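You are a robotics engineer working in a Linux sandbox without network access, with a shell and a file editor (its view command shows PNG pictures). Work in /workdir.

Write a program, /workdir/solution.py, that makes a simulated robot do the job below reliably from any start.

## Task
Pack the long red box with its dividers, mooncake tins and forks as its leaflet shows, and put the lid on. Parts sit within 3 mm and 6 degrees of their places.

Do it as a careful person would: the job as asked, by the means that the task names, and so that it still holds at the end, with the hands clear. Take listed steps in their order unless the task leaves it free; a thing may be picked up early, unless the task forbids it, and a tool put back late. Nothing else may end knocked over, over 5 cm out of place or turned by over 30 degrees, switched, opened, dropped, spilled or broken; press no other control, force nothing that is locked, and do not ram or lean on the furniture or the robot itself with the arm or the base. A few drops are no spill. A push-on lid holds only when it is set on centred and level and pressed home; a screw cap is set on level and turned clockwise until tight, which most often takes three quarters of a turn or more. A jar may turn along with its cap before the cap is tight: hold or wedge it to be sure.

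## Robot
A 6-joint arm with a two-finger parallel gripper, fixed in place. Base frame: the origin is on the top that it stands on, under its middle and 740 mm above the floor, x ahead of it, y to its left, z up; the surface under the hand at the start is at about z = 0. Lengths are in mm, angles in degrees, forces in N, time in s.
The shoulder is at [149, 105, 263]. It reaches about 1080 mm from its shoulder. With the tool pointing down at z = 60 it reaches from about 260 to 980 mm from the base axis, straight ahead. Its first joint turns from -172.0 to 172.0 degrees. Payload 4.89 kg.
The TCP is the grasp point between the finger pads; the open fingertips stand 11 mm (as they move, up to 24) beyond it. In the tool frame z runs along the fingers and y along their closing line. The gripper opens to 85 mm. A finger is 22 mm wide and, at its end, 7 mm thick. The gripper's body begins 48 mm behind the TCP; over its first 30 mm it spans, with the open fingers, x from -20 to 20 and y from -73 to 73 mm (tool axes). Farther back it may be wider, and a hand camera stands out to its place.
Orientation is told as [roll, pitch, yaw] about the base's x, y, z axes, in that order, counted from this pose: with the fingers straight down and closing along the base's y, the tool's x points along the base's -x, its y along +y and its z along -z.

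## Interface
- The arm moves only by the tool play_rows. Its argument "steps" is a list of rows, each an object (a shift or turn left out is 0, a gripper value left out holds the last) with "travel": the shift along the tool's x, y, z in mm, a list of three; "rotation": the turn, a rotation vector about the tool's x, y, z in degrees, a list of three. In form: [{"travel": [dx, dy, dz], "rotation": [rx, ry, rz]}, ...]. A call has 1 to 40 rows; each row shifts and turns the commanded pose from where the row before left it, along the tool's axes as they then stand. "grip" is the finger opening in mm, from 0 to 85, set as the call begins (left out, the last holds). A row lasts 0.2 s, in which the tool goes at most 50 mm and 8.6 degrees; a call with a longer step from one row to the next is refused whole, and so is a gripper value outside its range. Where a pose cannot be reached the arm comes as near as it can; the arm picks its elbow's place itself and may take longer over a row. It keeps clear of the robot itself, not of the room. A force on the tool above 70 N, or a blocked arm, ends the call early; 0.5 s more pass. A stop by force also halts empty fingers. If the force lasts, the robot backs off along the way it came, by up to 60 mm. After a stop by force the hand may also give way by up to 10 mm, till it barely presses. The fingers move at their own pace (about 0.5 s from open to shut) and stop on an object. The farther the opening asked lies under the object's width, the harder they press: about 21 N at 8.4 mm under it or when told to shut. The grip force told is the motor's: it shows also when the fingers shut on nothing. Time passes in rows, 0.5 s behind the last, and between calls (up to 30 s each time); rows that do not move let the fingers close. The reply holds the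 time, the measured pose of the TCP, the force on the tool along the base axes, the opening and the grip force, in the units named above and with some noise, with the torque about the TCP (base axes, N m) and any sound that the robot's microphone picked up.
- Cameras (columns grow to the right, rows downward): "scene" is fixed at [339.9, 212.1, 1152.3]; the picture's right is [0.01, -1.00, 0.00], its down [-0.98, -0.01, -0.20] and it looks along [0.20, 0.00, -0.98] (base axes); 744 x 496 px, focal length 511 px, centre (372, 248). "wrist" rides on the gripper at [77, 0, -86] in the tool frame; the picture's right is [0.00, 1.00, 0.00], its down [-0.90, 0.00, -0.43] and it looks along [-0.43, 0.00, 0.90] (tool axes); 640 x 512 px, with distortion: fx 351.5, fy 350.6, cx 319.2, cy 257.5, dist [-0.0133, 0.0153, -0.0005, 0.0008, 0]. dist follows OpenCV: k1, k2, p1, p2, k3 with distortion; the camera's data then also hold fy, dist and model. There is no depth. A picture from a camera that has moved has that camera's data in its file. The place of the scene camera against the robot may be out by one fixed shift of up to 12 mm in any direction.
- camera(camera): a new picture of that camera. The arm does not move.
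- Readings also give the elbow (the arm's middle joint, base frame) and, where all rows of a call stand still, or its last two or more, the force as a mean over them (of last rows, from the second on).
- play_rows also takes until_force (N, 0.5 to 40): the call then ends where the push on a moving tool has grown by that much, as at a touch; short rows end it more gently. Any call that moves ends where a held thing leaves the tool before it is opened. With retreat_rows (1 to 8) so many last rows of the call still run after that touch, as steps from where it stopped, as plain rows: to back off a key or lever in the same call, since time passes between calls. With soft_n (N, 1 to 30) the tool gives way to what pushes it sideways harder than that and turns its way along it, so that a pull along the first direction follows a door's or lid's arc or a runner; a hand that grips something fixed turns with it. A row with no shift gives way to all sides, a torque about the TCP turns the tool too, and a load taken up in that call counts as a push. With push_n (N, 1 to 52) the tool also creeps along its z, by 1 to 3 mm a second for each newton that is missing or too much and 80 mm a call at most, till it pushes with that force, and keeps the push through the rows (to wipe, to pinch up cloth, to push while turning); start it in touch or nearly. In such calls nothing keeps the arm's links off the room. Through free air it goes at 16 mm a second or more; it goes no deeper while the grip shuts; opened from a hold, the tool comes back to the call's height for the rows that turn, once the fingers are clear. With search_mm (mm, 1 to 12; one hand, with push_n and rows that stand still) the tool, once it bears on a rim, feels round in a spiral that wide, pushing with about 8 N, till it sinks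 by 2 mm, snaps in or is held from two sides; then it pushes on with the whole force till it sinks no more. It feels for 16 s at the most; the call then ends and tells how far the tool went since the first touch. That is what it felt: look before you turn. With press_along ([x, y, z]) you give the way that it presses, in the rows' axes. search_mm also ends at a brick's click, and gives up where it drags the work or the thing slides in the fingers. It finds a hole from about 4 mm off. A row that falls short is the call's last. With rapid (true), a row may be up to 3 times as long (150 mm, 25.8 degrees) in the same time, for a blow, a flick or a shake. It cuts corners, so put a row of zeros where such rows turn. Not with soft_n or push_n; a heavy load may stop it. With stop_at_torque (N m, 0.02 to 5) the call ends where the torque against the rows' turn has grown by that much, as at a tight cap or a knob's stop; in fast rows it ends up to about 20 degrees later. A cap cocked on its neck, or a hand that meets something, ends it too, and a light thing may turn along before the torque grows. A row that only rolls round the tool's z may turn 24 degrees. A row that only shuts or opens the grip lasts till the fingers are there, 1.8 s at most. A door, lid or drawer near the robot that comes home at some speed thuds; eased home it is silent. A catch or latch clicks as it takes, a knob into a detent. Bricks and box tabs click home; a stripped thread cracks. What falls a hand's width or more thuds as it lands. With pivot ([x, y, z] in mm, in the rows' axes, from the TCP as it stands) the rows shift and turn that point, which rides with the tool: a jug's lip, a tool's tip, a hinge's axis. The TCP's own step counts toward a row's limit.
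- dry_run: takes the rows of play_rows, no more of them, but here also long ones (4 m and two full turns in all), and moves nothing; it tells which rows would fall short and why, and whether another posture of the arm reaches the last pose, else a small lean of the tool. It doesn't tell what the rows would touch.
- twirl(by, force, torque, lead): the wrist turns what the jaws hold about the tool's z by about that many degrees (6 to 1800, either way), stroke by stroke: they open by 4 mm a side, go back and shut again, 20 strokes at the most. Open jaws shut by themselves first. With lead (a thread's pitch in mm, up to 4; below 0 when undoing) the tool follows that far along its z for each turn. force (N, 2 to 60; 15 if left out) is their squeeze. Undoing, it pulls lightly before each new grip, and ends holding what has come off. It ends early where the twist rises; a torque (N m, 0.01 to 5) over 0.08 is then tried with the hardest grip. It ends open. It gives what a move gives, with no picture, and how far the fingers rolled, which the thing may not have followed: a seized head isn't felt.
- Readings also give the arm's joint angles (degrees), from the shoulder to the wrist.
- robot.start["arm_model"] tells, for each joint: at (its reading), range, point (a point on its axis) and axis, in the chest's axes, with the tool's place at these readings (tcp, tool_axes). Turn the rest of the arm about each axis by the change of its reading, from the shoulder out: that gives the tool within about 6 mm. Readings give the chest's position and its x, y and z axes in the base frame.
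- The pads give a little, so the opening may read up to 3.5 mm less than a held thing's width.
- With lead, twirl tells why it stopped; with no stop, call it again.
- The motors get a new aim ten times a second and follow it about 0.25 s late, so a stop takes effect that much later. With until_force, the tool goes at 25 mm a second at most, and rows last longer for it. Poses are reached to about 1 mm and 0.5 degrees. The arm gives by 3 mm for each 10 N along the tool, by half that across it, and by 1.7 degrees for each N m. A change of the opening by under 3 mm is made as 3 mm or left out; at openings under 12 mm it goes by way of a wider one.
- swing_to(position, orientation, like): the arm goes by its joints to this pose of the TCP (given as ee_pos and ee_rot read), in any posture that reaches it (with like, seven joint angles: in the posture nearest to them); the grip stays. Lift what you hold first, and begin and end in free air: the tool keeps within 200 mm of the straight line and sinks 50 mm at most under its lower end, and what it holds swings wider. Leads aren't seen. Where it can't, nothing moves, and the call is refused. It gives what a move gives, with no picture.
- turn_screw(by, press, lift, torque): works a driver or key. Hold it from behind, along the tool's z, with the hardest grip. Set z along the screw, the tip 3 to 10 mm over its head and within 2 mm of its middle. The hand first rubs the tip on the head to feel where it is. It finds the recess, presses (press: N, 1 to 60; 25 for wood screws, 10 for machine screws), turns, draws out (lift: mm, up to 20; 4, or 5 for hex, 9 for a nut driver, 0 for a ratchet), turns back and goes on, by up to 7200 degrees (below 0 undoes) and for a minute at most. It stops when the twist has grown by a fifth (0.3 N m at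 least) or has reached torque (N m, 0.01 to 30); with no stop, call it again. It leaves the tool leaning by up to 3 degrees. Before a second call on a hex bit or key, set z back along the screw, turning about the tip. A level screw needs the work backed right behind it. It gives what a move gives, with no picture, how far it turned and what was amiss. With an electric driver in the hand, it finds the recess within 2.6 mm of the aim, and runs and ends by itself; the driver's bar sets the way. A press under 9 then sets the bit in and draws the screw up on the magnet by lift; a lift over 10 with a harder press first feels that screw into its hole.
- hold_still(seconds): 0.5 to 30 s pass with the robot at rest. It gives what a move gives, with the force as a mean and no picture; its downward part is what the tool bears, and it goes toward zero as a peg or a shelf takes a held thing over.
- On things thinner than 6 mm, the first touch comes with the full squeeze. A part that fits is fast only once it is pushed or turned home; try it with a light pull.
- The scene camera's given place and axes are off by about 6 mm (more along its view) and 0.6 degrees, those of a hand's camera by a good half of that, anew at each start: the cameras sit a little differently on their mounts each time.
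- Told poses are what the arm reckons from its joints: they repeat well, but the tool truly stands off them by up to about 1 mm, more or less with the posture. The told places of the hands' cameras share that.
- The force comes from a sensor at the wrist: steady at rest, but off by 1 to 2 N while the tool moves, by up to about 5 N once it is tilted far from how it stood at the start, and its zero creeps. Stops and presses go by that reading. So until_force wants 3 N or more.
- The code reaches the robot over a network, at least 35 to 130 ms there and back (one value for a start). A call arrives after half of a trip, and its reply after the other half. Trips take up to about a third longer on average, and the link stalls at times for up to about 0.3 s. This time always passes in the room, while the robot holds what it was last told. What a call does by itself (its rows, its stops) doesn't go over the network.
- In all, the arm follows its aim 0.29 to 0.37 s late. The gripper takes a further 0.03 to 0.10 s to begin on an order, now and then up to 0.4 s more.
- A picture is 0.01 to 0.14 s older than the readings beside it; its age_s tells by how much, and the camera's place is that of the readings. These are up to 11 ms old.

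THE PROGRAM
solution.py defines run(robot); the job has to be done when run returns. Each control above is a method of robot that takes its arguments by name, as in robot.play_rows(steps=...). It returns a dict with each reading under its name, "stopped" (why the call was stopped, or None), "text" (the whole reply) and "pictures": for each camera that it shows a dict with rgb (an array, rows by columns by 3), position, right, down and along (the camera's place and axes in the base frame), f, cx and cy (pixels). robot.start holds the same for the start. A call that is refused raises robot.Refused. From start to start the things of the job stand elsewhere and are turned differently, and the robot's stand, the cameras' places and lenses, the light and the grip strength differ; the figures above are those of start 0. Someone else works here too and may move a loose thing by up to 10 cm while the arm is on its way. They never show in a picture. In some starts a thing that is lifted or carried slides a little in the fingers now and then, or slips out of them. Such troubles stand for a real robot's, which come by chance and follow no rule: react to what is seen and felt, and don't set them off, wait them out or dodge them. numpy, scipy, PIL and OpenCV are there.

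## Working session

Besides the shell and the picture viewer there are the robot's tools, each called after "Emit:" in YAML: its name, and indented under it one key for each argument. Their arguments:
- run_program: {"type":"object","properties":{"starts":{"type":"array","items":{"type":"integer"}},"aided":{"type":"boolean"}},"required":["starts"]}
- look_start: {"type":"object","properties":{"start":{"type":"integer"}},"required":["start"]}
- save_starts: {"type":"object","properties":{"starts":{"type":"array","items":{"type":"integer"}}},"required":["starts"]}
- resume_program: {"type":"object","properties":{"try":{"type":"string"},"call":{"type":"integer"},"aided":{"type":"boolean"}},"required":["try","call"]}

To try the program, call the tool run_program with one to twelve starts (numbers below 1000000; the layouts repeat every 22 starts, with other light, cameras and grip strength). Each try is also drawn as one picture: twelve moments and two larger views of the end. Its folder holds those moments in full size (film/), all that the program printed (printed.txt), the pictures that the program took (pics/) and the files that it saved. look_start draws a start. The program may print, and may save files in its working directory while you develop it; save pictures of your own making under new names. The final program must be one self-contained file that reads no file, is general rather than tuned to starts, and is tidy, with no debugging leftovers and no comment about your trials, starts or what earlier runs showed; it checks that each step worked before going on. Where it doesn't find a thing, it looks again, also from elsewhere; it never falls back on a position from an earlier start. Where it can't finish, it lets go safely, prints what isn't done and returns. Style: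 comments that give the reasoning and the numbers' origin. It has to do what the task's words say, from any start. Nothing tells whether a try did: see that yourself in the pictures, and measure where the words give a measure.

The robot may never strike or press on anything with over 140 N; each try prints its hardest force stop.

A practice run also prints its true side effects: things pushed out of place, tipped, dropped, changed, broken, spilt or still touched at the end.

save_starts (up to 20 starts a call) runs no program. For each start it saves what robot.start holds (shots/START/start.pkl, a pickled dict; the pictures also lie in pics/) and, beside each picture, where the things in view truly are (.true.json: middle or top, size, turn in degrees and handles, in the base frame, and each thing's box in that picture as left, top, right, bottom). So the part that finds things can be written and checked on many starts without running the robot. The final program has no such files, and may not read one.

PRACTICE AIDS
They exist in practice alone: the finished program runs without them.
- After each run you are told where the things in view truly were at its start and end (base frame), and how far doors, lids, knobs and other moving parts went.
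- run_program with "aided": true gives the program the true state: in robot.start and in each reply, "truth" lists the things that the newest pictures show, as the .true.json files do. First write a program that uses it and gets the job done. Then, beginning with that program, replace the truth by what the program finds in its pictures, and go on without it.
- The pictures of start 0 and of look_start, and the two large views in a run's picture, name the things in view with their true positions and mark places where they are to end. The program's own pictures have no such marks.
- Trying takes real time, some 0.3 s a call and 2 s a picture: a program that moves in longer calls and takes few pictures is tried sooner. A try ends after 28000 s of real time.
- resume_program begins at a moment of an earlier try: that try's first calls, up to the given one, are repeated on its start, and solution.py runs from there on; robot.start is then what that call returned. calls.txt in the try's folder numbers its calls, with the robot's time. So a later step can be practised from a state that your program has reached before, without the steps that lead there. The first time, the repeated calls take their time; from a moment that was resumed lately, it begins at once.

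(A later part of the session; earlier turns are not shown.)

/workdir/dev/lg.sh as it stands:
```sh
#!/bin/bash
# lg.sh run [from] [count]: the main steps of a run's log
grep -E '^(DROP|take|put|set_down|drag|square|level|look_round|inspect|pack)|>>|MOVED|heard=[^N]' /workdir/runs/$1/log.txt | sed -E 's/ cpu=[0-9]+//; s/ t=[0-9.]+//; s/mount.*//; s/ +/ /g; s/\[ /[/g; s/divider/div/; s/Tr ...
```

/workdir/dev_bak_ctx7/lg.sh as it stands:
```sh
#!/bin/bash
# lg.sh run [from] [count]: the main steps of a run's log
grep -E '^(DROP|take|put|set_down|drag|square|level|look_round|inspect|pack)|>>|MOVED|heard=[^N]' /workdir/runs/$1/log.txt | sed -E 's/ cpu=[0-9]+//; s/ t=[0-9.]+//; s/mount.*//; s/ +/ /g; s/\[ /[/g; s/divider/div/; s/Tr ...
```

```bash
cd /workdir/dev; ./lg.sh 034_start70 1 200 140 | grep -A16 -m1 "left the tool" | grep -v "^pack"; ./lg.sh 034_start70 1 200 140 | grep -A9 "look_round"; echo; grep -B9 "TROUBLE.*caught" ../runs/034_start71/log.txt | grep -v "camera\|>>" | sed -E 's/sd=.*//; s/ +/ /g; s/heard.*//' | cut -c1-150
```

```text
 >> a move ended early: stopped in row 8: the held thing left the tool; the commanded pose is now the measured one
inspect_divs #127 
take #129 short div at [156.9 -453. 5. ] yaw -87.5 plain hold [17. 0. 35.4] yaw 0 lean 0 tool lean 0
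put #137 open 2.6 grip 24.3
 >> short div: 1.2 mm and 0.1 degrees from its place
take #158 short div at [122.7 -454.3 5. ] yaw -87.6 plain hold [17. 0. 35.4] yaw 0 lean 0 tool lean 0
put #168 open 2.6 grip 24.6
 >> a move ended early: stopped in row 18: the held thing left the tool; the commanded pose is now the measured one
look_round #184 [257. -301.7 13. ] -> True short div middle [269. -282.5 12.3] tilt 4 yaw 7
inspect_divs #186 
take #188 short div at [269.1 -281.9 -0. ] yaw 7.0 plain hold [-17. 0. 35.4] yaw 180 lean 0 tool lean 0
put #198 open 2.6 grip 23.6
 >> short div: 0.3 mm and 1.9 degrees from its place
 >> long div: 0.2 mm and 0.2 degrees from its place
 >> short div: 0.0 mm and 0.0 degrees from its place
look_round #184 [257. -301.7 13. ] -> True short div middle [269. -282.5 12.3] tilt 4 yaw 7
inspect_divs #186 
take #188 short div at [269.1 -281.9 -0. ] yaw 7.0 plain hold [-17. 0. 35.4] yaw 180 lean 0 tool lean 0
put #198 open 2.6 grip 23.6
 >> short div: 0.3 mm and 1.9 degrees from its place
 >> long div: 0.2 mm and 0.2 degrees from its place
 >> short div: 0.0 mm and 0.0 degrees from its place
pack #217 short div 
 >> short div: 0.0 mm and 0.2 degrees from its place
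 >> short div: 0.7 mm and 0.1 degrees from its place

 fit[<genexpr>] long divider q=0.94 d=[ 0.3 -0.5 0. -0. 0. 0.2] 
 fit[confirm] box q=0.99 d=[ 0. 0.1 -0. -0. 0. -0. ] 
 #83 play_rows t=146.6 pos=[172.2, -467.5, 51.6] open=2.7 F=[0.4, -0.4, 0.9] stopped=stopped in row 9: FORCE 
 #84 play_rows t=147.8 pos=[172.2, -467.6, 51.6] open=2.7 F=[-0.1, -0.2, 0.8] stopped=stopped in row 3: FORCE 
level #85 t=150.3 cpu=30 
 #87 play_rows t=159.1 pos=[218.9, -446.0, 78.8] open=3.1 F=[-0.5, 0.6, -0.5] stopped=stopped in row 29: FORCE 
 #88 play_rows t=160.8 pos=[218.8, -445.7, 77.3] open=3.1 F=[-0.3, -0.2, -0.1] stopped=stopped in row 6: FORCE 
 #89 play_rows t=162.5 pos=[219.3, -445.8, 76.4] open=3.1 F=[-0.1, -0.1, -0.3] stopped=stopped in row 5: FORCE 
 TROUBLE in put: the long divider caught on something
--
 fit[<genexpr>] short divider q=0.98 d=[ 0.8 0.4 -0. 0. 0. 0.1] 
 fit[confirm] box q=0.89 d=[-0.3 -0.1 0. 0. 0. 0. ] 
 #131 play_rows t=261.1 pos=[105.3, -370.2, 55.1] open=2.7 F=[-0.2, -0.4, 0.6] stopped=stopped in row 24: FORCE 
 #132 play_rows t=262.2 pos=[105.4, -370.2, 55.0] open=2.7 F=[-0.2, -0.1, 0.7] stopped=stopped in row 3: FORCE 
level #133 t=264.8 cpu=52 
 #135 play_rows t=275.2 pos=[255.6, -501.9, 67.8] open=2.7 F=[0.4, -1.2, 1.1] stopped=stopped in row 37: FORCE 
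 #136 play_rows t=276.9 pos=[255.6, -501.6, 67.6] open=2.7 F=[0.5, -0.3, 0.2] stopped=stopped in row 5: FORCE 
 TROUBLE in put: the short divider caught on something
```

Emit:
run_program:
  starts: [75,76,77,78,79,80,81,82,83,84,85,86]
  aided: true

```text
start 75: the program ran to its end; ended at 1143 s after 582 calls; force stops 0; side effects: none; picture: runs/035_start75/film.png
truly, at the start (base frame, mm): long red box middle [458.0, 226.0, 17.0], turned 142.0 degrees; long gold divider middle [434.0, -52.0, 18.0], turned -55.0 degrees; short gold divider middle [362.0, -11.0, 18.0], turned -55.0 degrees; short gold divider middle [448.0, -134.0, 18.0], turned -55.0 degrees; short gold divider middle [420.0, -154.0, 18.0], turned -55.0 degrees; fork carton middle [329.0, -34.0, 28.0], turned -145.0 degrees; red mooncake tin middle [985.0, 331.0, 21.0], turned -148.0 degrees; red mooncake tin middle [925.0, 424.0, 21.0], turned -133.0 degrees; gold mooncake tin middle [1002.0, 225.0, 21.0], turned -24.0 degrees; gold mooncake tin middle [822.0, 331.0, 21.0], turned 66.0 degrees; green mooncake tin middle [868.0, 248.0, 21.0], turned 12.0 degrees; green mooncake tin middle [758.0, 537.0, 21.0], turned 24.0 degrees; blue mooncake tin middle [556.0, 372.0, 21.0], turned -139.0 degrees; blue mooncake tin middle [939.0, 137.0, 21.0], turned -12.0 degrees; long red lid middle [695.0, 49.0, 32.0], turned -140.0 degrees; lantern post middle [347.0, -233.0, 53.0], turned -135.0 degrees
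truly, at the end (base frame, mm): long red box middle [453.0, 227.0, 17.0], turned 142.0 degrees; long gold divider middle [465.0, 217.0, 19.0], turned 142.0 degrees; short gold divider middle [465.0, 217.0, 19.0], turned 52.0 degrees; short gold divider middle [516.0, 177.0, 19.0], turned 52.0 degrees; short gold divider middle [415.0, 257.0, 19.0], turned -128.0 degrees; fork carton middle [347.0, 305.0, 25.0], turned 142.0 degrees; red mooncake tin middle [561.0, 184.0, 27.0], turned 142.0 degrees; red mooncake tin middle [369.0, 250.0, 27.0], turned 142.0 degrees; gold mooncake tin middle [511.0, 222.0, 27.0], turned 142.0 degrees; gold mooncake tin middle [421.0, 210.0, 27.0], turned 143.0 degrees; green mooncake tin middle [460.0, 263.0, 27.0], turned 142.0 degrees; green mooncake tin middle [470.0, 171.0, 27.0], turned 142.0 degrees; blue mooncake tin middle [521.0, 131.0, 27.0], turned 142.0 degrees; blue mooncake tin middle [410.0, 302.0, 27.0], turned 142.0 degrees; long red lid middle [695.0, 49.0, 32.0], turned -140.0 degrees; divider holder middle [399.0, -76.0, 7.0], turned -145.0 degrees
Trying again: a move ended early: stopped in row 4: the held thing left the tool; the commanded pose is now th
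Trying again: a move ended early: stopped in row 6: the held thing left the tool; the commanded pose is now th
Trying again: the fingers did not shut on the fork carton
Trying again: the fingers did not shut on the fork carton
Trying again: the fingers did not shut on the fork carton
Trying again: the fingers did not shut on the fork carton
Trying again: no grip suits the fork carton
Trying again: the fingers did not shut on the fork carton
Trying again: the fingers did not shut on the fork carton
Trying again: the fingers did not shut on the fork carton
Trying again: no grip suits the fork carton
Trying again: no grip suits the fork carton
Trying again: no grip suits the fork carton
Not done: the fork carton could not be put in its place. Still to pack: fork carton, lid.

start 76: the program ran to its end; ended at 864 s after 481 calls; force stops 0; side effects: none; picture: runs/035_start76/film.png
truly, at the start (base frame, mm): long red box middle [513.0, -159.0, 17.0], turned 107.0 degrees; long gold divider middle [295.0, -382.0, 18.0], turned -91.0 degrees; short gold divider middle [262.0, -306.0, 18.0], turned -91.0 degrees; short gold divider middle [259.0, -456.0, 18.0], turned -91.0 degrees; short gold divider middle [224.0, -456.0, 18.0], turned -91.0 degrees; fork carton middle [210.0, -143.0, 19.0], turned -150.0 degrees; red mooncake tin middle [835.0, -474.0, 21.0], turned -121.0 degrees; red mooncake tin middle [709.0, -416.0, 21.0], turned 39.0 degrees; gold mooncake tin middle [783.0, -231.0, 21.0], turned -95.0 degrees; gold mooncake tin middle [961.0, -548.0, 21.0], turned 131.0 degrees; green mooncake tin middle [709.0, -328.0, 21.0], turned -16.0 degrees; green mooncake tin middle [896.0, -247.0, 21.0], turned 165.0 degrees; blue mooncake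 tin middle [703.0, -126.0, 21.0], turned 136.0 degrees; blue mooncake tin middle [773.0, -609.0, 21.0], turned -70.0 degrees; long red lid middle [482.0, -421.0, 32.0], turned -178.0 degrees
truly, at the end (base frame, mm): long red box middle [511.0, -159.0, 17.0], turned 107.0 degrees; long red lid middle [511.0, -158.0, 44.0], turned 107.0 degrees; divider holder middle [253.0, -381.0, 7.0], turned 179.0 degrees
Trying again: a move ended early: stopped in row 13: the held thing left the tool; the commanded pose is now t
The box is packed and its lid is on.

start 77: the program ran to its end; ended at 1018 s after 537 calls; force stops 0; side effects: none; picture: runs/035_start77/film.png
truly, at the start (base frame, mm): long red box middle [409.0, -143.0, 17.0], turned 90.0 degrees; long gold divider middle [230.0, -356.0, 18.0], turned -94.0 degrees; short gold divider middle [200.0, -279.0, 18.0], turned -94.0 degrees; short gold divider middle [189.0, -429.0, 18.0], turned -94.0 degrees; short gold divider middle [155.0, -426.0, 18.0], turned -94.0 degrees; fork carton middle [160.0, -276.0, 28.0], turned 176.0 degrees; red mooncake tin middle [849.0, -534.0, 21.0], turned 81.0 degrees; red mooncake tin middle [694.0, -163.0, 21.0], turned 13.0 degrees; gold mooncake tin middle [768.0, -407.0, 21.0], turned 52.0 degrees; gold mooncake tin middle [995.0, -445.0, 21.0], turned -125.0 degrees; green mooncake tin middle [591.0, -177.0, 21.0], turned 83.0 degrees; green mooncake tin middle [734.0, -278.0, 21.0], turned 83.0 degrees; blue mooncake tin middle [809.0, -110.0, 21.0], turned -13.0 degrees; blue mooncake tin middle [815.0, -282.0, 21.0], turned -129.0 degrees; long red lid middle [446.0, -426.0, 32.0], turned -179.0 degrees; gift set leaflet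 middle [398.0, -647.0, 133.0], turned 176.0 degrees
truly, at the end (base frame, mm): long red box middle [406.0, -141.0, 17.0], turned 90.0 degrees; long red lid middle [406.0, -142.0, 44.0], turned 90.0 degrees; divider holder middle [187.0, -354.0, 7.0], turned 176.0 degrees; lantern post middle [80.0, -270.0, 53.0], turned 180.0 degrees; lantern post middle [10.0, -270.0, 53.0], turned -180.0 degrees; lantern post middle [80.0, -410.0, 53.0], turned -180.0 degrees; post holder middle [45.0, -340.0, 10.0], turned -180.0 degrees
The box is packed and its lid is on.

start 78: the program ran to its end; ended at 874 s after 456 calls; force stops 0; side effects: none; picture: runs/035_start78/film.png
truly, at the start (base frame, mm): long red box middle [413.0, 120.0, 17.0], turned -125.0 degrees; long gold divider middle [319.0, -102.0, 18.0], turned -56.0 degrees; short gold divider middle [248.0, -60.0, 18.0], turned -56.0 degrees; short gold divider middle [332.0, -184.0, 18.0], turned -56.0 degrees; short gold divider middle [304.0, -203.0, 18.0], turned -56.0 degrees; fork carton middle [215.0, -82.0, 28.0], turned -146.0 degrees; red mooncake tin middle [914.0, 217.0, 21.0], turned 103.0 degrees; red mooncake tin middle [744.0, 390.0, 21.0], turned 5.0 degrees; gold mooncake tin middle [661.0, 229.0, 21.0], turned 99.0 degrees; gold mooncake tin middle [1010.0, 100.0, 21.0], turned 36.0 degrees; green mooncake tin middle [603.0, 318.0, 21.0], turned -9.0 degrees; green mooncake tin middle [919.0, 40.0, 21.0], turned 16.0 degrees; blue mooncake tin middle [843.0, 144.0, 21.0], turned 104.0 degrees; blue mooncake tin middle [727.0, 150.0, 21.0], turned 153.0 degrees; long red lid middle [578.0, -41.0, 32.0], turned -132.0 degrees
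truly, at the end (base frame, mm): long red box middle [415.0, 187.0, 17.0], turned -124.0 degrees; long red lid middle [415.0, 188.0, 44.0], turned -124.0 degrees; divider holder middle [286.0, -125.0, 7.0], turned -146.0 degrees
The box is packed and its lid is on.

start 79: the program ran to its end; ended at 896 s after 441 calls; force stops 0; side effects: none; picture: runs/035_start79/film.png
truly, at the start (base frame, mm): long red box middle [476.0, -220.0, 17.0], turned -175.0 degrees; long gold divider middle [250.0, -327.0, 18.0], turned -84.0 degrees; short gold divider middle [207.0, -256.0, 18.0], turned -84.0 degrees; short gold divider middle [223.0, -406.0, 18.0], turned -84.0 degrees; short gold divider middle [188.0, -409.0, 18.0], turned -84.0 degrees; fork carton middle [167.0, -261.0, 28.0], turned -174.0 degrees; red mooncake tin middle [596.0, -79.0, 21.0], turned 71.0 degrees; red mooncake tin middle [680.0, -227.0, 21.0], turned -12.0 degrees; gold mooncake tin middle [826.0, -340.0, 21.0], turned 64.0 degrees; gold mooncake tin middle [1014.0, -374.0, 21.0], turned -55.0 degrees; green mooncake tin middle [679.0, -495.0, 21.0], turned -16.0 degrees; green mooncake tin middle [838.0, -244.0, 21.0], turned -82.0 degrees; blue mooncake tin middle [713.0, -396.0, 21.0], turned -76.0 degrees; blue mooncake tin middle [966.0, -477.0, 21.0], turned 116.0 degrees; long red lid middle [478.0, -451.0, 32.0], turned 179.0 degrees
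truly, at the end (base frame, mm): long red box middle [477.0, -219.0, 17.0], turned -175.0 degrees; long red lid middle [476.0, -218.0, 44.0], turned -175.0 degrees; divider holder middle [208.0, -332.0, 7.0], turned -174.0 degrees; lantern post middle [80.0, -270.0, 53.0], turned 180.0 degrees; gift set leaflet middle [438.0, -646.0, 133.0], turned 180.0 degrees
The box is packed and its lid is on.

start 80: the program ran to its end; ended at 816 s after 463 calls; force stops 0; side effects: none; picture: runs/035_start80/film.png
truly, at the start (base frame, mm): long red box middle [450.0, 269.0, 17.0], turned -174.0 degrees; long gold divider middle [373.0, -30.0, 18.0], turned -50.0 degrees; short gold divider middle [298.0, 6.0, 18.0], turned -50.0 degrees; short gold divider middle [394.0, -110.0, 18.0], turned -50.0 degrees; short gold divider middle [367.0, -132.0, 18.0], turned -50.0 degrees; fork carton middle [267.0, -20.0, 28.0], turned -140.0 degrees; red mooncake tin middle [779.0, 242.0, 21.0], turned 105.0 degrees; red mooncake tin middle [992.0, 284.0, 21.0], turned 28.0 degrees; gold mooncake tin middle [567.0, 476.0, 21.0], turned 93.0 degrees; gold mooncake tin middle [873.0, 377.0, 21.0], turned -43.0 degrees; green mooncake tin middle [928.0, 92.0, 21.0], turned 164.0 degrees; green mooncake tin middle [931.0, 223.0, 21.0], turned 72.0 degrees; blue mooncake tin middle [681.0, 412.0, 21.0], turned 78.0 degrees; blue mooncake tin middle [720.0, 318.0, 21.0], turned 84.0 degrees; long red lid middle [614.0, 49.0, 32.0], turned -142.0 degrees; gift set leaflet middle [745.0, -154.0, 133.0], turned -136.0 degrees
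truly, at the end (base frame, mm): long red box middle [451.0, 268.0, 17.0], turned -174.0 degrees; long red lid middle [450.0, 269.0, 44.0], turned -174.0 degrees; divider holder middle [341.0, -56.0, 7.0], turned -140.0 degrees
The box is packed and its lid is on.

start 81: the program ran to its end; ended at 865 s after 454 calls; force stops 0; side effects: none; picture: runs/035_start81/film.png
truly, at the start (base frame, mm): long red box middle [478.0, -229.0, 17.0], turned -3.0 degrees; long gold divider middle [240.0, -328.0, 18.0], turned -98.0 degrees; short gold divider middle [216.0, -249.0, 18.0], turned -98.0 degrees; short gold divider middle [194.0, -397.0, 18.0], turned -98.0 degrees; short gold divider middle [160.0, -392.0, 18.0], turned -98.0 degrees; fork carton middle [176.0, -243.0, 28.0], turned 172.0 degrees; red mooncake tin middle [967.0, -408.0, 21.0], turned -56.0 degrees; red mooncake tin middle [632.0, -74.0, 21.0], turned -112.0 degrees; gold mooncake tin middle [725.0, -162.0, 21.0], turned 146.0 degrees; gold mooncake tin middle [1010.0, -311.0, 21.0], turned 145.0 degrees; green mooncake tin middle [679.0, -434.0, 21.0], turned 89.0 degrees; green mooncake tin middle [852.0, -171.0, 21.0], turned 8.0 degrees; blue mooncake tin middle [856.0, -250.0, 21.0], turned -85.0 degrees; blue mooncake tin middle [779.0, -564.0, 21.0], turned 132.0 degrees; long red lid middle [473.0, -411.0, 32.0], turned -177.0 degrees; lantern post middle [80.0, -410.0, 53.0], turned -180.0 degrees
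truly, at the end (base frame, mm): long red box middle [478.0, -229.0, 17.0], turned -3.0 degrees; long red lid middle [478.0, -229.0, 44.0], turned -3.0 degrees; divider holder middle [198.0, -322.0, 7.0], turned 172.0 degrees; gift set leaflet middle [487.0, -646.0, 133.0], turned 178.0 degrees; lantern post middle [80.0, -340.0, 53.0], turned -180.0 degrees
Trying again: the gold tin is not where it was
The box is packed and its lid is on.

start 82: the program ran to its end; ended at 17 s after 11 calls; force stops 2, the hardest at 72 N; side effects: none; picture: runs/035_start82/film.png
truly, at the start (base frame, mm): long red box middle [179.0, 498.0, 17.0], turned 68.0 degrees; long gold divider middle [329.0, 181.0, 18.0], turned -1.0 degrees; short gold divider middle [253.0, 147.0, 18.0], turned -1.0 degrees; short gold divider middle [403.0, 144.0, 18.0], turned -1.0 degrees; short gold divider middle [403.0, 109.0, 18.0], turned -1.0 degrees; fork carton middle [322.0, 48.0, 19.0], turned 95.0 degrees; red mooncake tin middle [364.0, 753.0, 21.0], turned -120.0 degrees; red mooncake tin middle [109.0, 726.0, 21.0], turned -178.0 degrees; gold mooncake tin middle [255.0, 843.0, 21.0], turned -31.0 degrees; gold mooncake tin middle [702.0, 804.0, 21.0], turned -114.0 degrees; green mooncake tin middle [451.0, 774.0, 21.0], turned 69.0 degrees; green mooncake tin middle [624.0, 779.0, 21.0], turned -84.0 degrees; blue mooncake tin middle [433.0, 623.0, 21.0], turned 130.0 degrees; blue mooncake tin middle [602.0, 631.0, 21.0], turned 154.0 degrees; long red lid middle [418.0, 401.0, 32.0], turned -92.0 degrees
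truly, at the end (base frame, mm): long red box middle [179.0, 498.0, 17.0], turned 68.0 degrees; long gold divider middle [329.0, 181.0, 18.0], turned -1.0 degrees; short gold divider middle [253.0, 147.0, 18.0], turned -1.0 degrees; short gold divider middle [403.0, 144.0, 18.0], turned -1.0 degrees; short gold divider middle [403.0, 109.0, 18.0], turned -1.0 degrees; fork carton middle [322.0, 48.0, 19.0], turned 95.0 degrees; red mooncake tin middle [364.0, 753.0, 21.0], turned -120.0 degrees; red mooncake tin middle [109.0, 726.0, 21.0], turned -178.0 degrees; gold mooncake tin middle [255.0, 843.0, 21.0], turned -31.0 degrees; gold mooncake tin middle [702.0, 804.0, 21.0], turned -114.0 degrees; green mooncake tin middle [451.0, 774.0, 21.0], turned 69.0 degrees; green mooncake tin middle [624.0, 779.0, 21.0], turned -84.0 degrees; blue mooncake tin middle [433.0, 623.0, 21.0], turned 130.0 degrees; blue mooncake tin middle [602.0, 631.0, 21.0], turned 154.0 degrees; long red lid middle [418.0, 401.0, 32.0], turned -92.0 degrees
Trying again: a move ended early: stopped in row 18: the force on the tool passed its limit at 70 N (the readi
Trying again: a move ended early: out of reach
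Trying again: a move ended early: stopped in row 2: the force on the tool passed its limit at 72 N (the readin
Not done: the table could not be surveyed. Still to pack: long divider, short divider, short divider, short di

start 83: the program ran to its end; ended at 789 s after 428 calls; force stops 0; side effects: none; picture: runs/035_start83/film.png
truly, at the start (base frame, mm): long red box middle [475.0, 154.0, 17.0], turned -125.0 degrees; long gold divider middle [377.0, -40.0, 18.0], turned -41.0 degrees; short gold divider middle [298.0, -17.0, 18.0], turned -41.0 degrees; short gold divider middle [411.0, -116.0, 18.0], turned -41.0 degrees; short gold divider middle [388.0, -142.0, 18.0], turned -41.0 degrees; fork carton middle [272.0, -47.0, 28.0], turned -131.0 degrees; red mooncake tin middle [815.0, 526.0, 21.0], turned -155.0 degrees; red mooncake tin middle [759.0, 399.0, 21.0], turned 98.0 degrees; gold mooncake tin middle [705.0, 289.0, 21.0], turned -73.0 degrees; gold mooncake tin middle [864.0, 442.0, 21.0], turned -48.0 degrees; green mooncake tin middle [866.0, 145.0, 21.0], turned -32.0 degrees; green mooncake tin middle [510.0, 399.0, 21.0], turned 74.0 degrees; blue mooncake tin middle [621.0, 535.0, 21.0], turned -12.0 degrees; blue mooncake tin middle [789.0, 198.0, 21.0], turned 119.0 degrees; long red lid middle [625.0, -5.0, 32.0], turned -138.0 degrees
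truly, at the end (base frame, mm): long red lid middle [473.0, 156.0, 44.0], turned -124.0 degrees; divider holder middle [350.0, -72.0, 7.0], turned -131.0 degrees; gift set leaflet middle [717.0, -208.0, 133.0], turned -135.0 degrees
The box is packed and its lid is on.

start 84: the program ran to its end; ended at 853 s after 459 calls; force stops 0; side effects: none; picture: runs/035_start84/film.png
truly, at the start (base frame, mm): long red box middle [140.0, 404.0, 17.0], turned -14.0 degrees; long gold divider middle [359.0, 145.0, 18.0], turned 10.0 degrees; short gold divider middle [291.0, 98.0, 18.0], turned 10.0 degrees; short gold divider middle [439.0, 124.0, 18.0], turned 10.0 degrees; short gold divider middle [445.0, 90.0, 18.0], turned 10.0 degrees; fork carton middle [189.0, 264.0, 19.0], turned -93.0 degrees; red mooncake tin middle [324.0, 749.0, 21.0], turned 14.0 degrees; red mooncake tin middle [184.0, 622.0, 21.0], turned 27.0 degrees; gold mooncake tin middle [274.0, 840.0, 21.0], turned 144.0 degrees; gold mooncake tin middle [367.0, 598.0, 21.0], turned 159.0 degrees; green mooncake tin middle [493.0, 596.0, 21.0], turned -76.0 degrees; green mooncake tin middle [79.0, 744.0, 21.0], turned 24.0 degrees; blue mooncake tin middle [378.0, 864.0, 21.0], turned 150.0 degrees; blue mooncake tin middle [409.0, 749.0, 21.0], turned 35.0 degrees; long red lid middle [447.0, 375.0, 32.0], turned -90.0 degrees; divider holder middle [366.0, 104.0, 7.0], turned -80.0 degrees
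truly, at the end (base frame, mm): long red lid middle [139.0, 403.0, 44.0], turned -13.0 degrees; divider holder middle [366.0, 104.0, 7.0], turned -80.0 degrees
Trying again: the fingers did not shut on the gold tin
The box is packed and its lid is on.

start 85: the program ran to its end; ended at 950 s after 485 calls; force stops 0; side effects: none; picture: runs/035_start85/film.png
truly, at the start (base frame, mm): long red box middle [492.0, -103.0, 17.0], turned 106.0 degrees; long gold divider middle [254.0, -249.0, 18.0], turned -104.0 degrees; short gold divider middle [238.0, -168.0, 18.0], turned -104.0 degrees; short gold divider middle [201.0, -313.0, 18.0], turned -104.0 degrees; short gold divider middle [167.0, -304.0, 18.0], turned -104.0 degrees; fork carton middle [200.0, -158.0, 28.0], turned 166.0 degrees; red mooncake tin middle [697.0, -132.0, 21.0], turned 92.0 degrees; red mooncake tin middle [807.0, -363.0, 21.0], turned 114.0 degrees; gold mooncake tin middle [885.0, -90.0, 21.0], turned -177.0 degrees; gold mooncake tin middle [935.0, -437.0, 21.0], turned -121.0 degrees; green mooncake tin middle [837.0, -502.0, 21.0], turned 175.0 degrees; green mooncake tin middle [720.0, -398.0, 21.0], turned 141.0 degrees; blue mooncake tin middle [905.0, -197.0, 21.0], turned -68.0 degrees; blue mooncake tin middle [902.0, -303.0, 21.0], turned 99.0 degrees; long red lid middle [479.0, -415.0, 32.0], turned 179.0 degrees; divider holder middle [213.0, -239.0, 7.0], turned 166.0 degrees
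truly, at the end (base frame, mm): long red box middle [490.0, -103.0, 17.0], turned 106.0 degrees; long red lid middle [491.0, -103.0, 44.0], turned 106.0 degrees; divider holder middle [213.0, -239.0, 7.0], turned 166.0 degrees
Trying again: a move ended early: stopped in row 11: the held thing left the tool; the commanded pose is now t
The box is packed and its lid is on.

start 86: the program ran to its end; ended at 290 s after 164 calls; force stops 0; side effects: none; picture: runs/035_start86/film.png
truly, at the start (base frame, mm): long red box middle [333.0, -168.0, 17.0], turned -42.0 degrees; long gold divider middle [132.0, -363.0, 18.0], turned -91.0 degrees; short gold divider middle [99.0, -288.0, 18.0], turned -91.0 degrees; short gold divider middle [96.0, -438.0, 18.0], turned -91.0 degrees; short gold divider middle [61.0, -437.0, 18.0], turned -91.0 degrees; fork carton middle [59.0, -287.0, 28.0], turned 179.0 degrees; red mooncake tin middle [872.0, -598.0, 21.0], turned 66.0 degrees; red mooncake tin middle [616.0, -498.0, 21.0], turned -26.0 degrees; gold mooncake tin middle [754.0, -109.0, 21.0], turned -6.0 degrees; gold mooncake tin middle [770.0, -511.0, 21.0], turned -173.0 degrees; green mooncake tin middle [701.0, -428.0, 21.0], turned 27.0 degrees; green mooncake tin middle [848.0, -390.0, 21.0], turned 55.0 degrees; blue mooncake tin middle [602.0, -202.0, 21.0], turned -80.0 degrees; blue mooncake tin middle [900.0, -174.0, 21.0], turned -60.0 degrees; long red lid middle [332.0, -444.0, 32.0], turned -179.0 degrees
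truly, at the end (base frame, mm): long red box middle [332.0, -169.0, 17.0], turned -42.0 degrees; long gold divider middle [321.0, -158.0, 19.0], turned 138.0 degrees; short gold divider middle [98.0, -288.0, 18.0], turned -91.0 degrees; short gold divider middle [95.0, -438.0, 18.0], turned -91.0 degrees; short gold divider middle [273.0, -115.0, 19.0], turned 48.0 degrees; fork carton middle [58.0, -287.0, 28.0], turned 179.0 degrees; red mooncake tin middle [872.0, -598.0, 21.0], turned 66.0 degrees; red mooncake tin middle [616.0, -498.0, 21.0], turned -26.0 degrees; gold mooncake tin middle [754.0, -109.0, 21.0], turned -6.0 degrees; gold mooncake tin middle [770.0, -511.0, 21.0], turned -173.0 degrees; green mooncake tin middle [701.0, -428.0, 21.0], turned 27.0 degrees; green mooncake tin middle [848.0, -390.0, 21.0], turned 55.0 degrees; blue mooncake tin middle [602.0, -202.0, 21.0], turned -80.0 degrees; blue mooncake tin middle [900.0, -174.0, 21.0], turned -60.0 degrees; long red lid middle [332.0, -444.0, 32.0], turned -179.0 degrees; divider holder middle [89.0, -363.0, 7.0], turned 179.0 degrees
Trying again: no grip suits the short divider
Trying again: no grip suits the short divider
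Trying again: no grip suits the short divider
Trying again: no grip suits the short divider
Trying again: no grip suits the short divider
Trying again: no grip suits the short divider
Trying again: no grip suits the short divider
Trying again: no grip suits the short divider
Trying again: no grip suits the short divider
Trying again: no grip suits the short divider
Trying again: no grip suits the short divider
Trying again: no grip suits the short divider
Not done: the short divider could not be put in its place. Still to pack: short divider, short divider, gold t
```

```bash
cd /workdir/dev; ls; wc -l p*.py; cat lg.sh; ls ../runs/035_start82; head -c 2500 ../runs/035_start82/log.txt; cat ../runs/035_start82/calls.txt | head -20
```

```text
an.py
an2.py
an3.py
an4.py
base0.py
base1.py
build.sh
cl.py
d1.py
d2.py
d3.py
dr.py
drop.sh
e.sh
ed.py
ex1.py
ex2.py
ex3.py
ex4.py
ex5.py
ex6.py
fd.py
ksim.py
lg.sh
lib.py
ls.sh
m1.py
m2.py
m3.py
meas.py
mont.py
p1_core.py
p2_vision.py
p3_bench.py
p4_job.py
p8_drop.py
p8_old.py
p9_debug.py
rep.sh
short.py
st.py
sv.py
t1.py
t2.py
t3.py
t4.py
t5.py
t6.py
v1.py
v2.py
v3.py
v4.py
v5.py
v6.py
v7.py
   461 p1_core.py
   758 p2_vision.py
   474 p3_bench.py
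   647 p4_job.py
    47 p8_drop.py
    55 p8_old.py
    82 p9_debug.py
  2524 total
#!/bin/bash
# lg.sh run [from] [count]: the main steps of a run's log
grep -E '^(DROP|take|put|set_down|drag|square|level|look_round|inspect|pack)|>>|MOVED|heard=[^N]' /workdir/runs/$1/log.txt | sed -E 's/ cpu=[0-9]+//; s/ t=[0-9.]+//; s/mount.*//; s/ +/ /g; s/\[ /[/g; s/divider/div/; s/Trying again: //; s/F=\[[^]]*\] //' | grep -v '>> DROP' | tail -n +${2:-1} | head -${3:-60} | cut -c1-${4:-150}
calls.txt
film
film.png
log.txt
pics
printed.txt
solution.py
views.pkl
overview #0 t=0.0 cpu=1 [818.9  -7.6   0. ] missing ['lid', 'box', 'divider holder', 'fork carton', 'red tin', 'gold tin', 'green tin', 'blue tin']
  #1 play_rows t=4.2 pos=[746.2, 49.8, 411.6] open=85.1 F=[-1.2, 1.4, -0.4] stopped=stopped in row 18: the force on the tool passed its limit at 70 N (the readings are from after the stop); the commanded pose is now the measured one heard=None []
  TROUBLE in overview: a move ended early: stopped in row 18: the force on the tool passed its limit at 70 N (the readings are from after the stop); the commanded pose is now the measured one
  >> Trying again: a move ended early: stopped in row 18: the force on the tool passed its limit at 70 N (the readings are from after the stop); the commanded pose is now the measured one
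recover #1 t=4.2 cpu=1 open 85.1 at [746.2  49.8 411.6]
overview #3 t=6.8 cpu=1 [818.9  -7.6   0. ] missing ['lid', 'box', 'divider holder', 'fork carton', 'red tin', 'gold tin', 'green tin', 'blue tin']
  TROUBLE in overview: a move ended early: out of reach
  >> Trying again: a move ended early: out of reach
recover #4 t=8.7 cpu=1 open 85.1 at [753.    1.7 416. ]
overview #6 t=11.3 cpu=1 [818.9  -7.6   0. ] missing ['lid', 'box', 'divider holder', 'fork carton', 'red tin', 'gold tin', 'green tin', 'blue tin']
  #7 play_rows t=12.2 pos=[753.6, -2.2, 420.1] open=85.1 F=[-0.1, 1.0, 0.7] stopped=stopped in row 2: the force on the tool passed its limit at 72 N (the readings are from after the stop); the commanded pose is now the measured one heard=None []
  TROUBLE in overview: a move ended early: stopped in row 2: the force on the tool passed its limit at 72 N (the readings are from after the stop); the commanded pose is now the measured one
  >> Trying again: a move ended early: stopped in row 2: the force on the tool passed its limit at 72 N (the readings are from after the stop); the commanded pose is now the measured one
recover #7 t=12.2 cpu=1 open 85.1 at [753.6  -2.2 420.1]
recover #9 t=14.8 cpu=1 open 85.1 at [753.5  -1.2 420.6]
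  >> Not done: the table could not be surveyed. Still to pack: long divider, short divider, short divider, short divider, gold tin, gold tin, red tin, red tin, blue tin, blue tin, green tin, green tin, fork carton, lid.
end cpu=1
1 4.2 s play_rows
2 5.5 s play_rows
3 6.8 s play_rows
4 8.7 s play_rows
5 10.0 s play_rows
6 11.3 s play_rows
7 12.2 s play_rows
8 13.5 s play_rows
9 14.8 s play_rows
10 16.1 s play_rows
11 17.4 s play_rows
```

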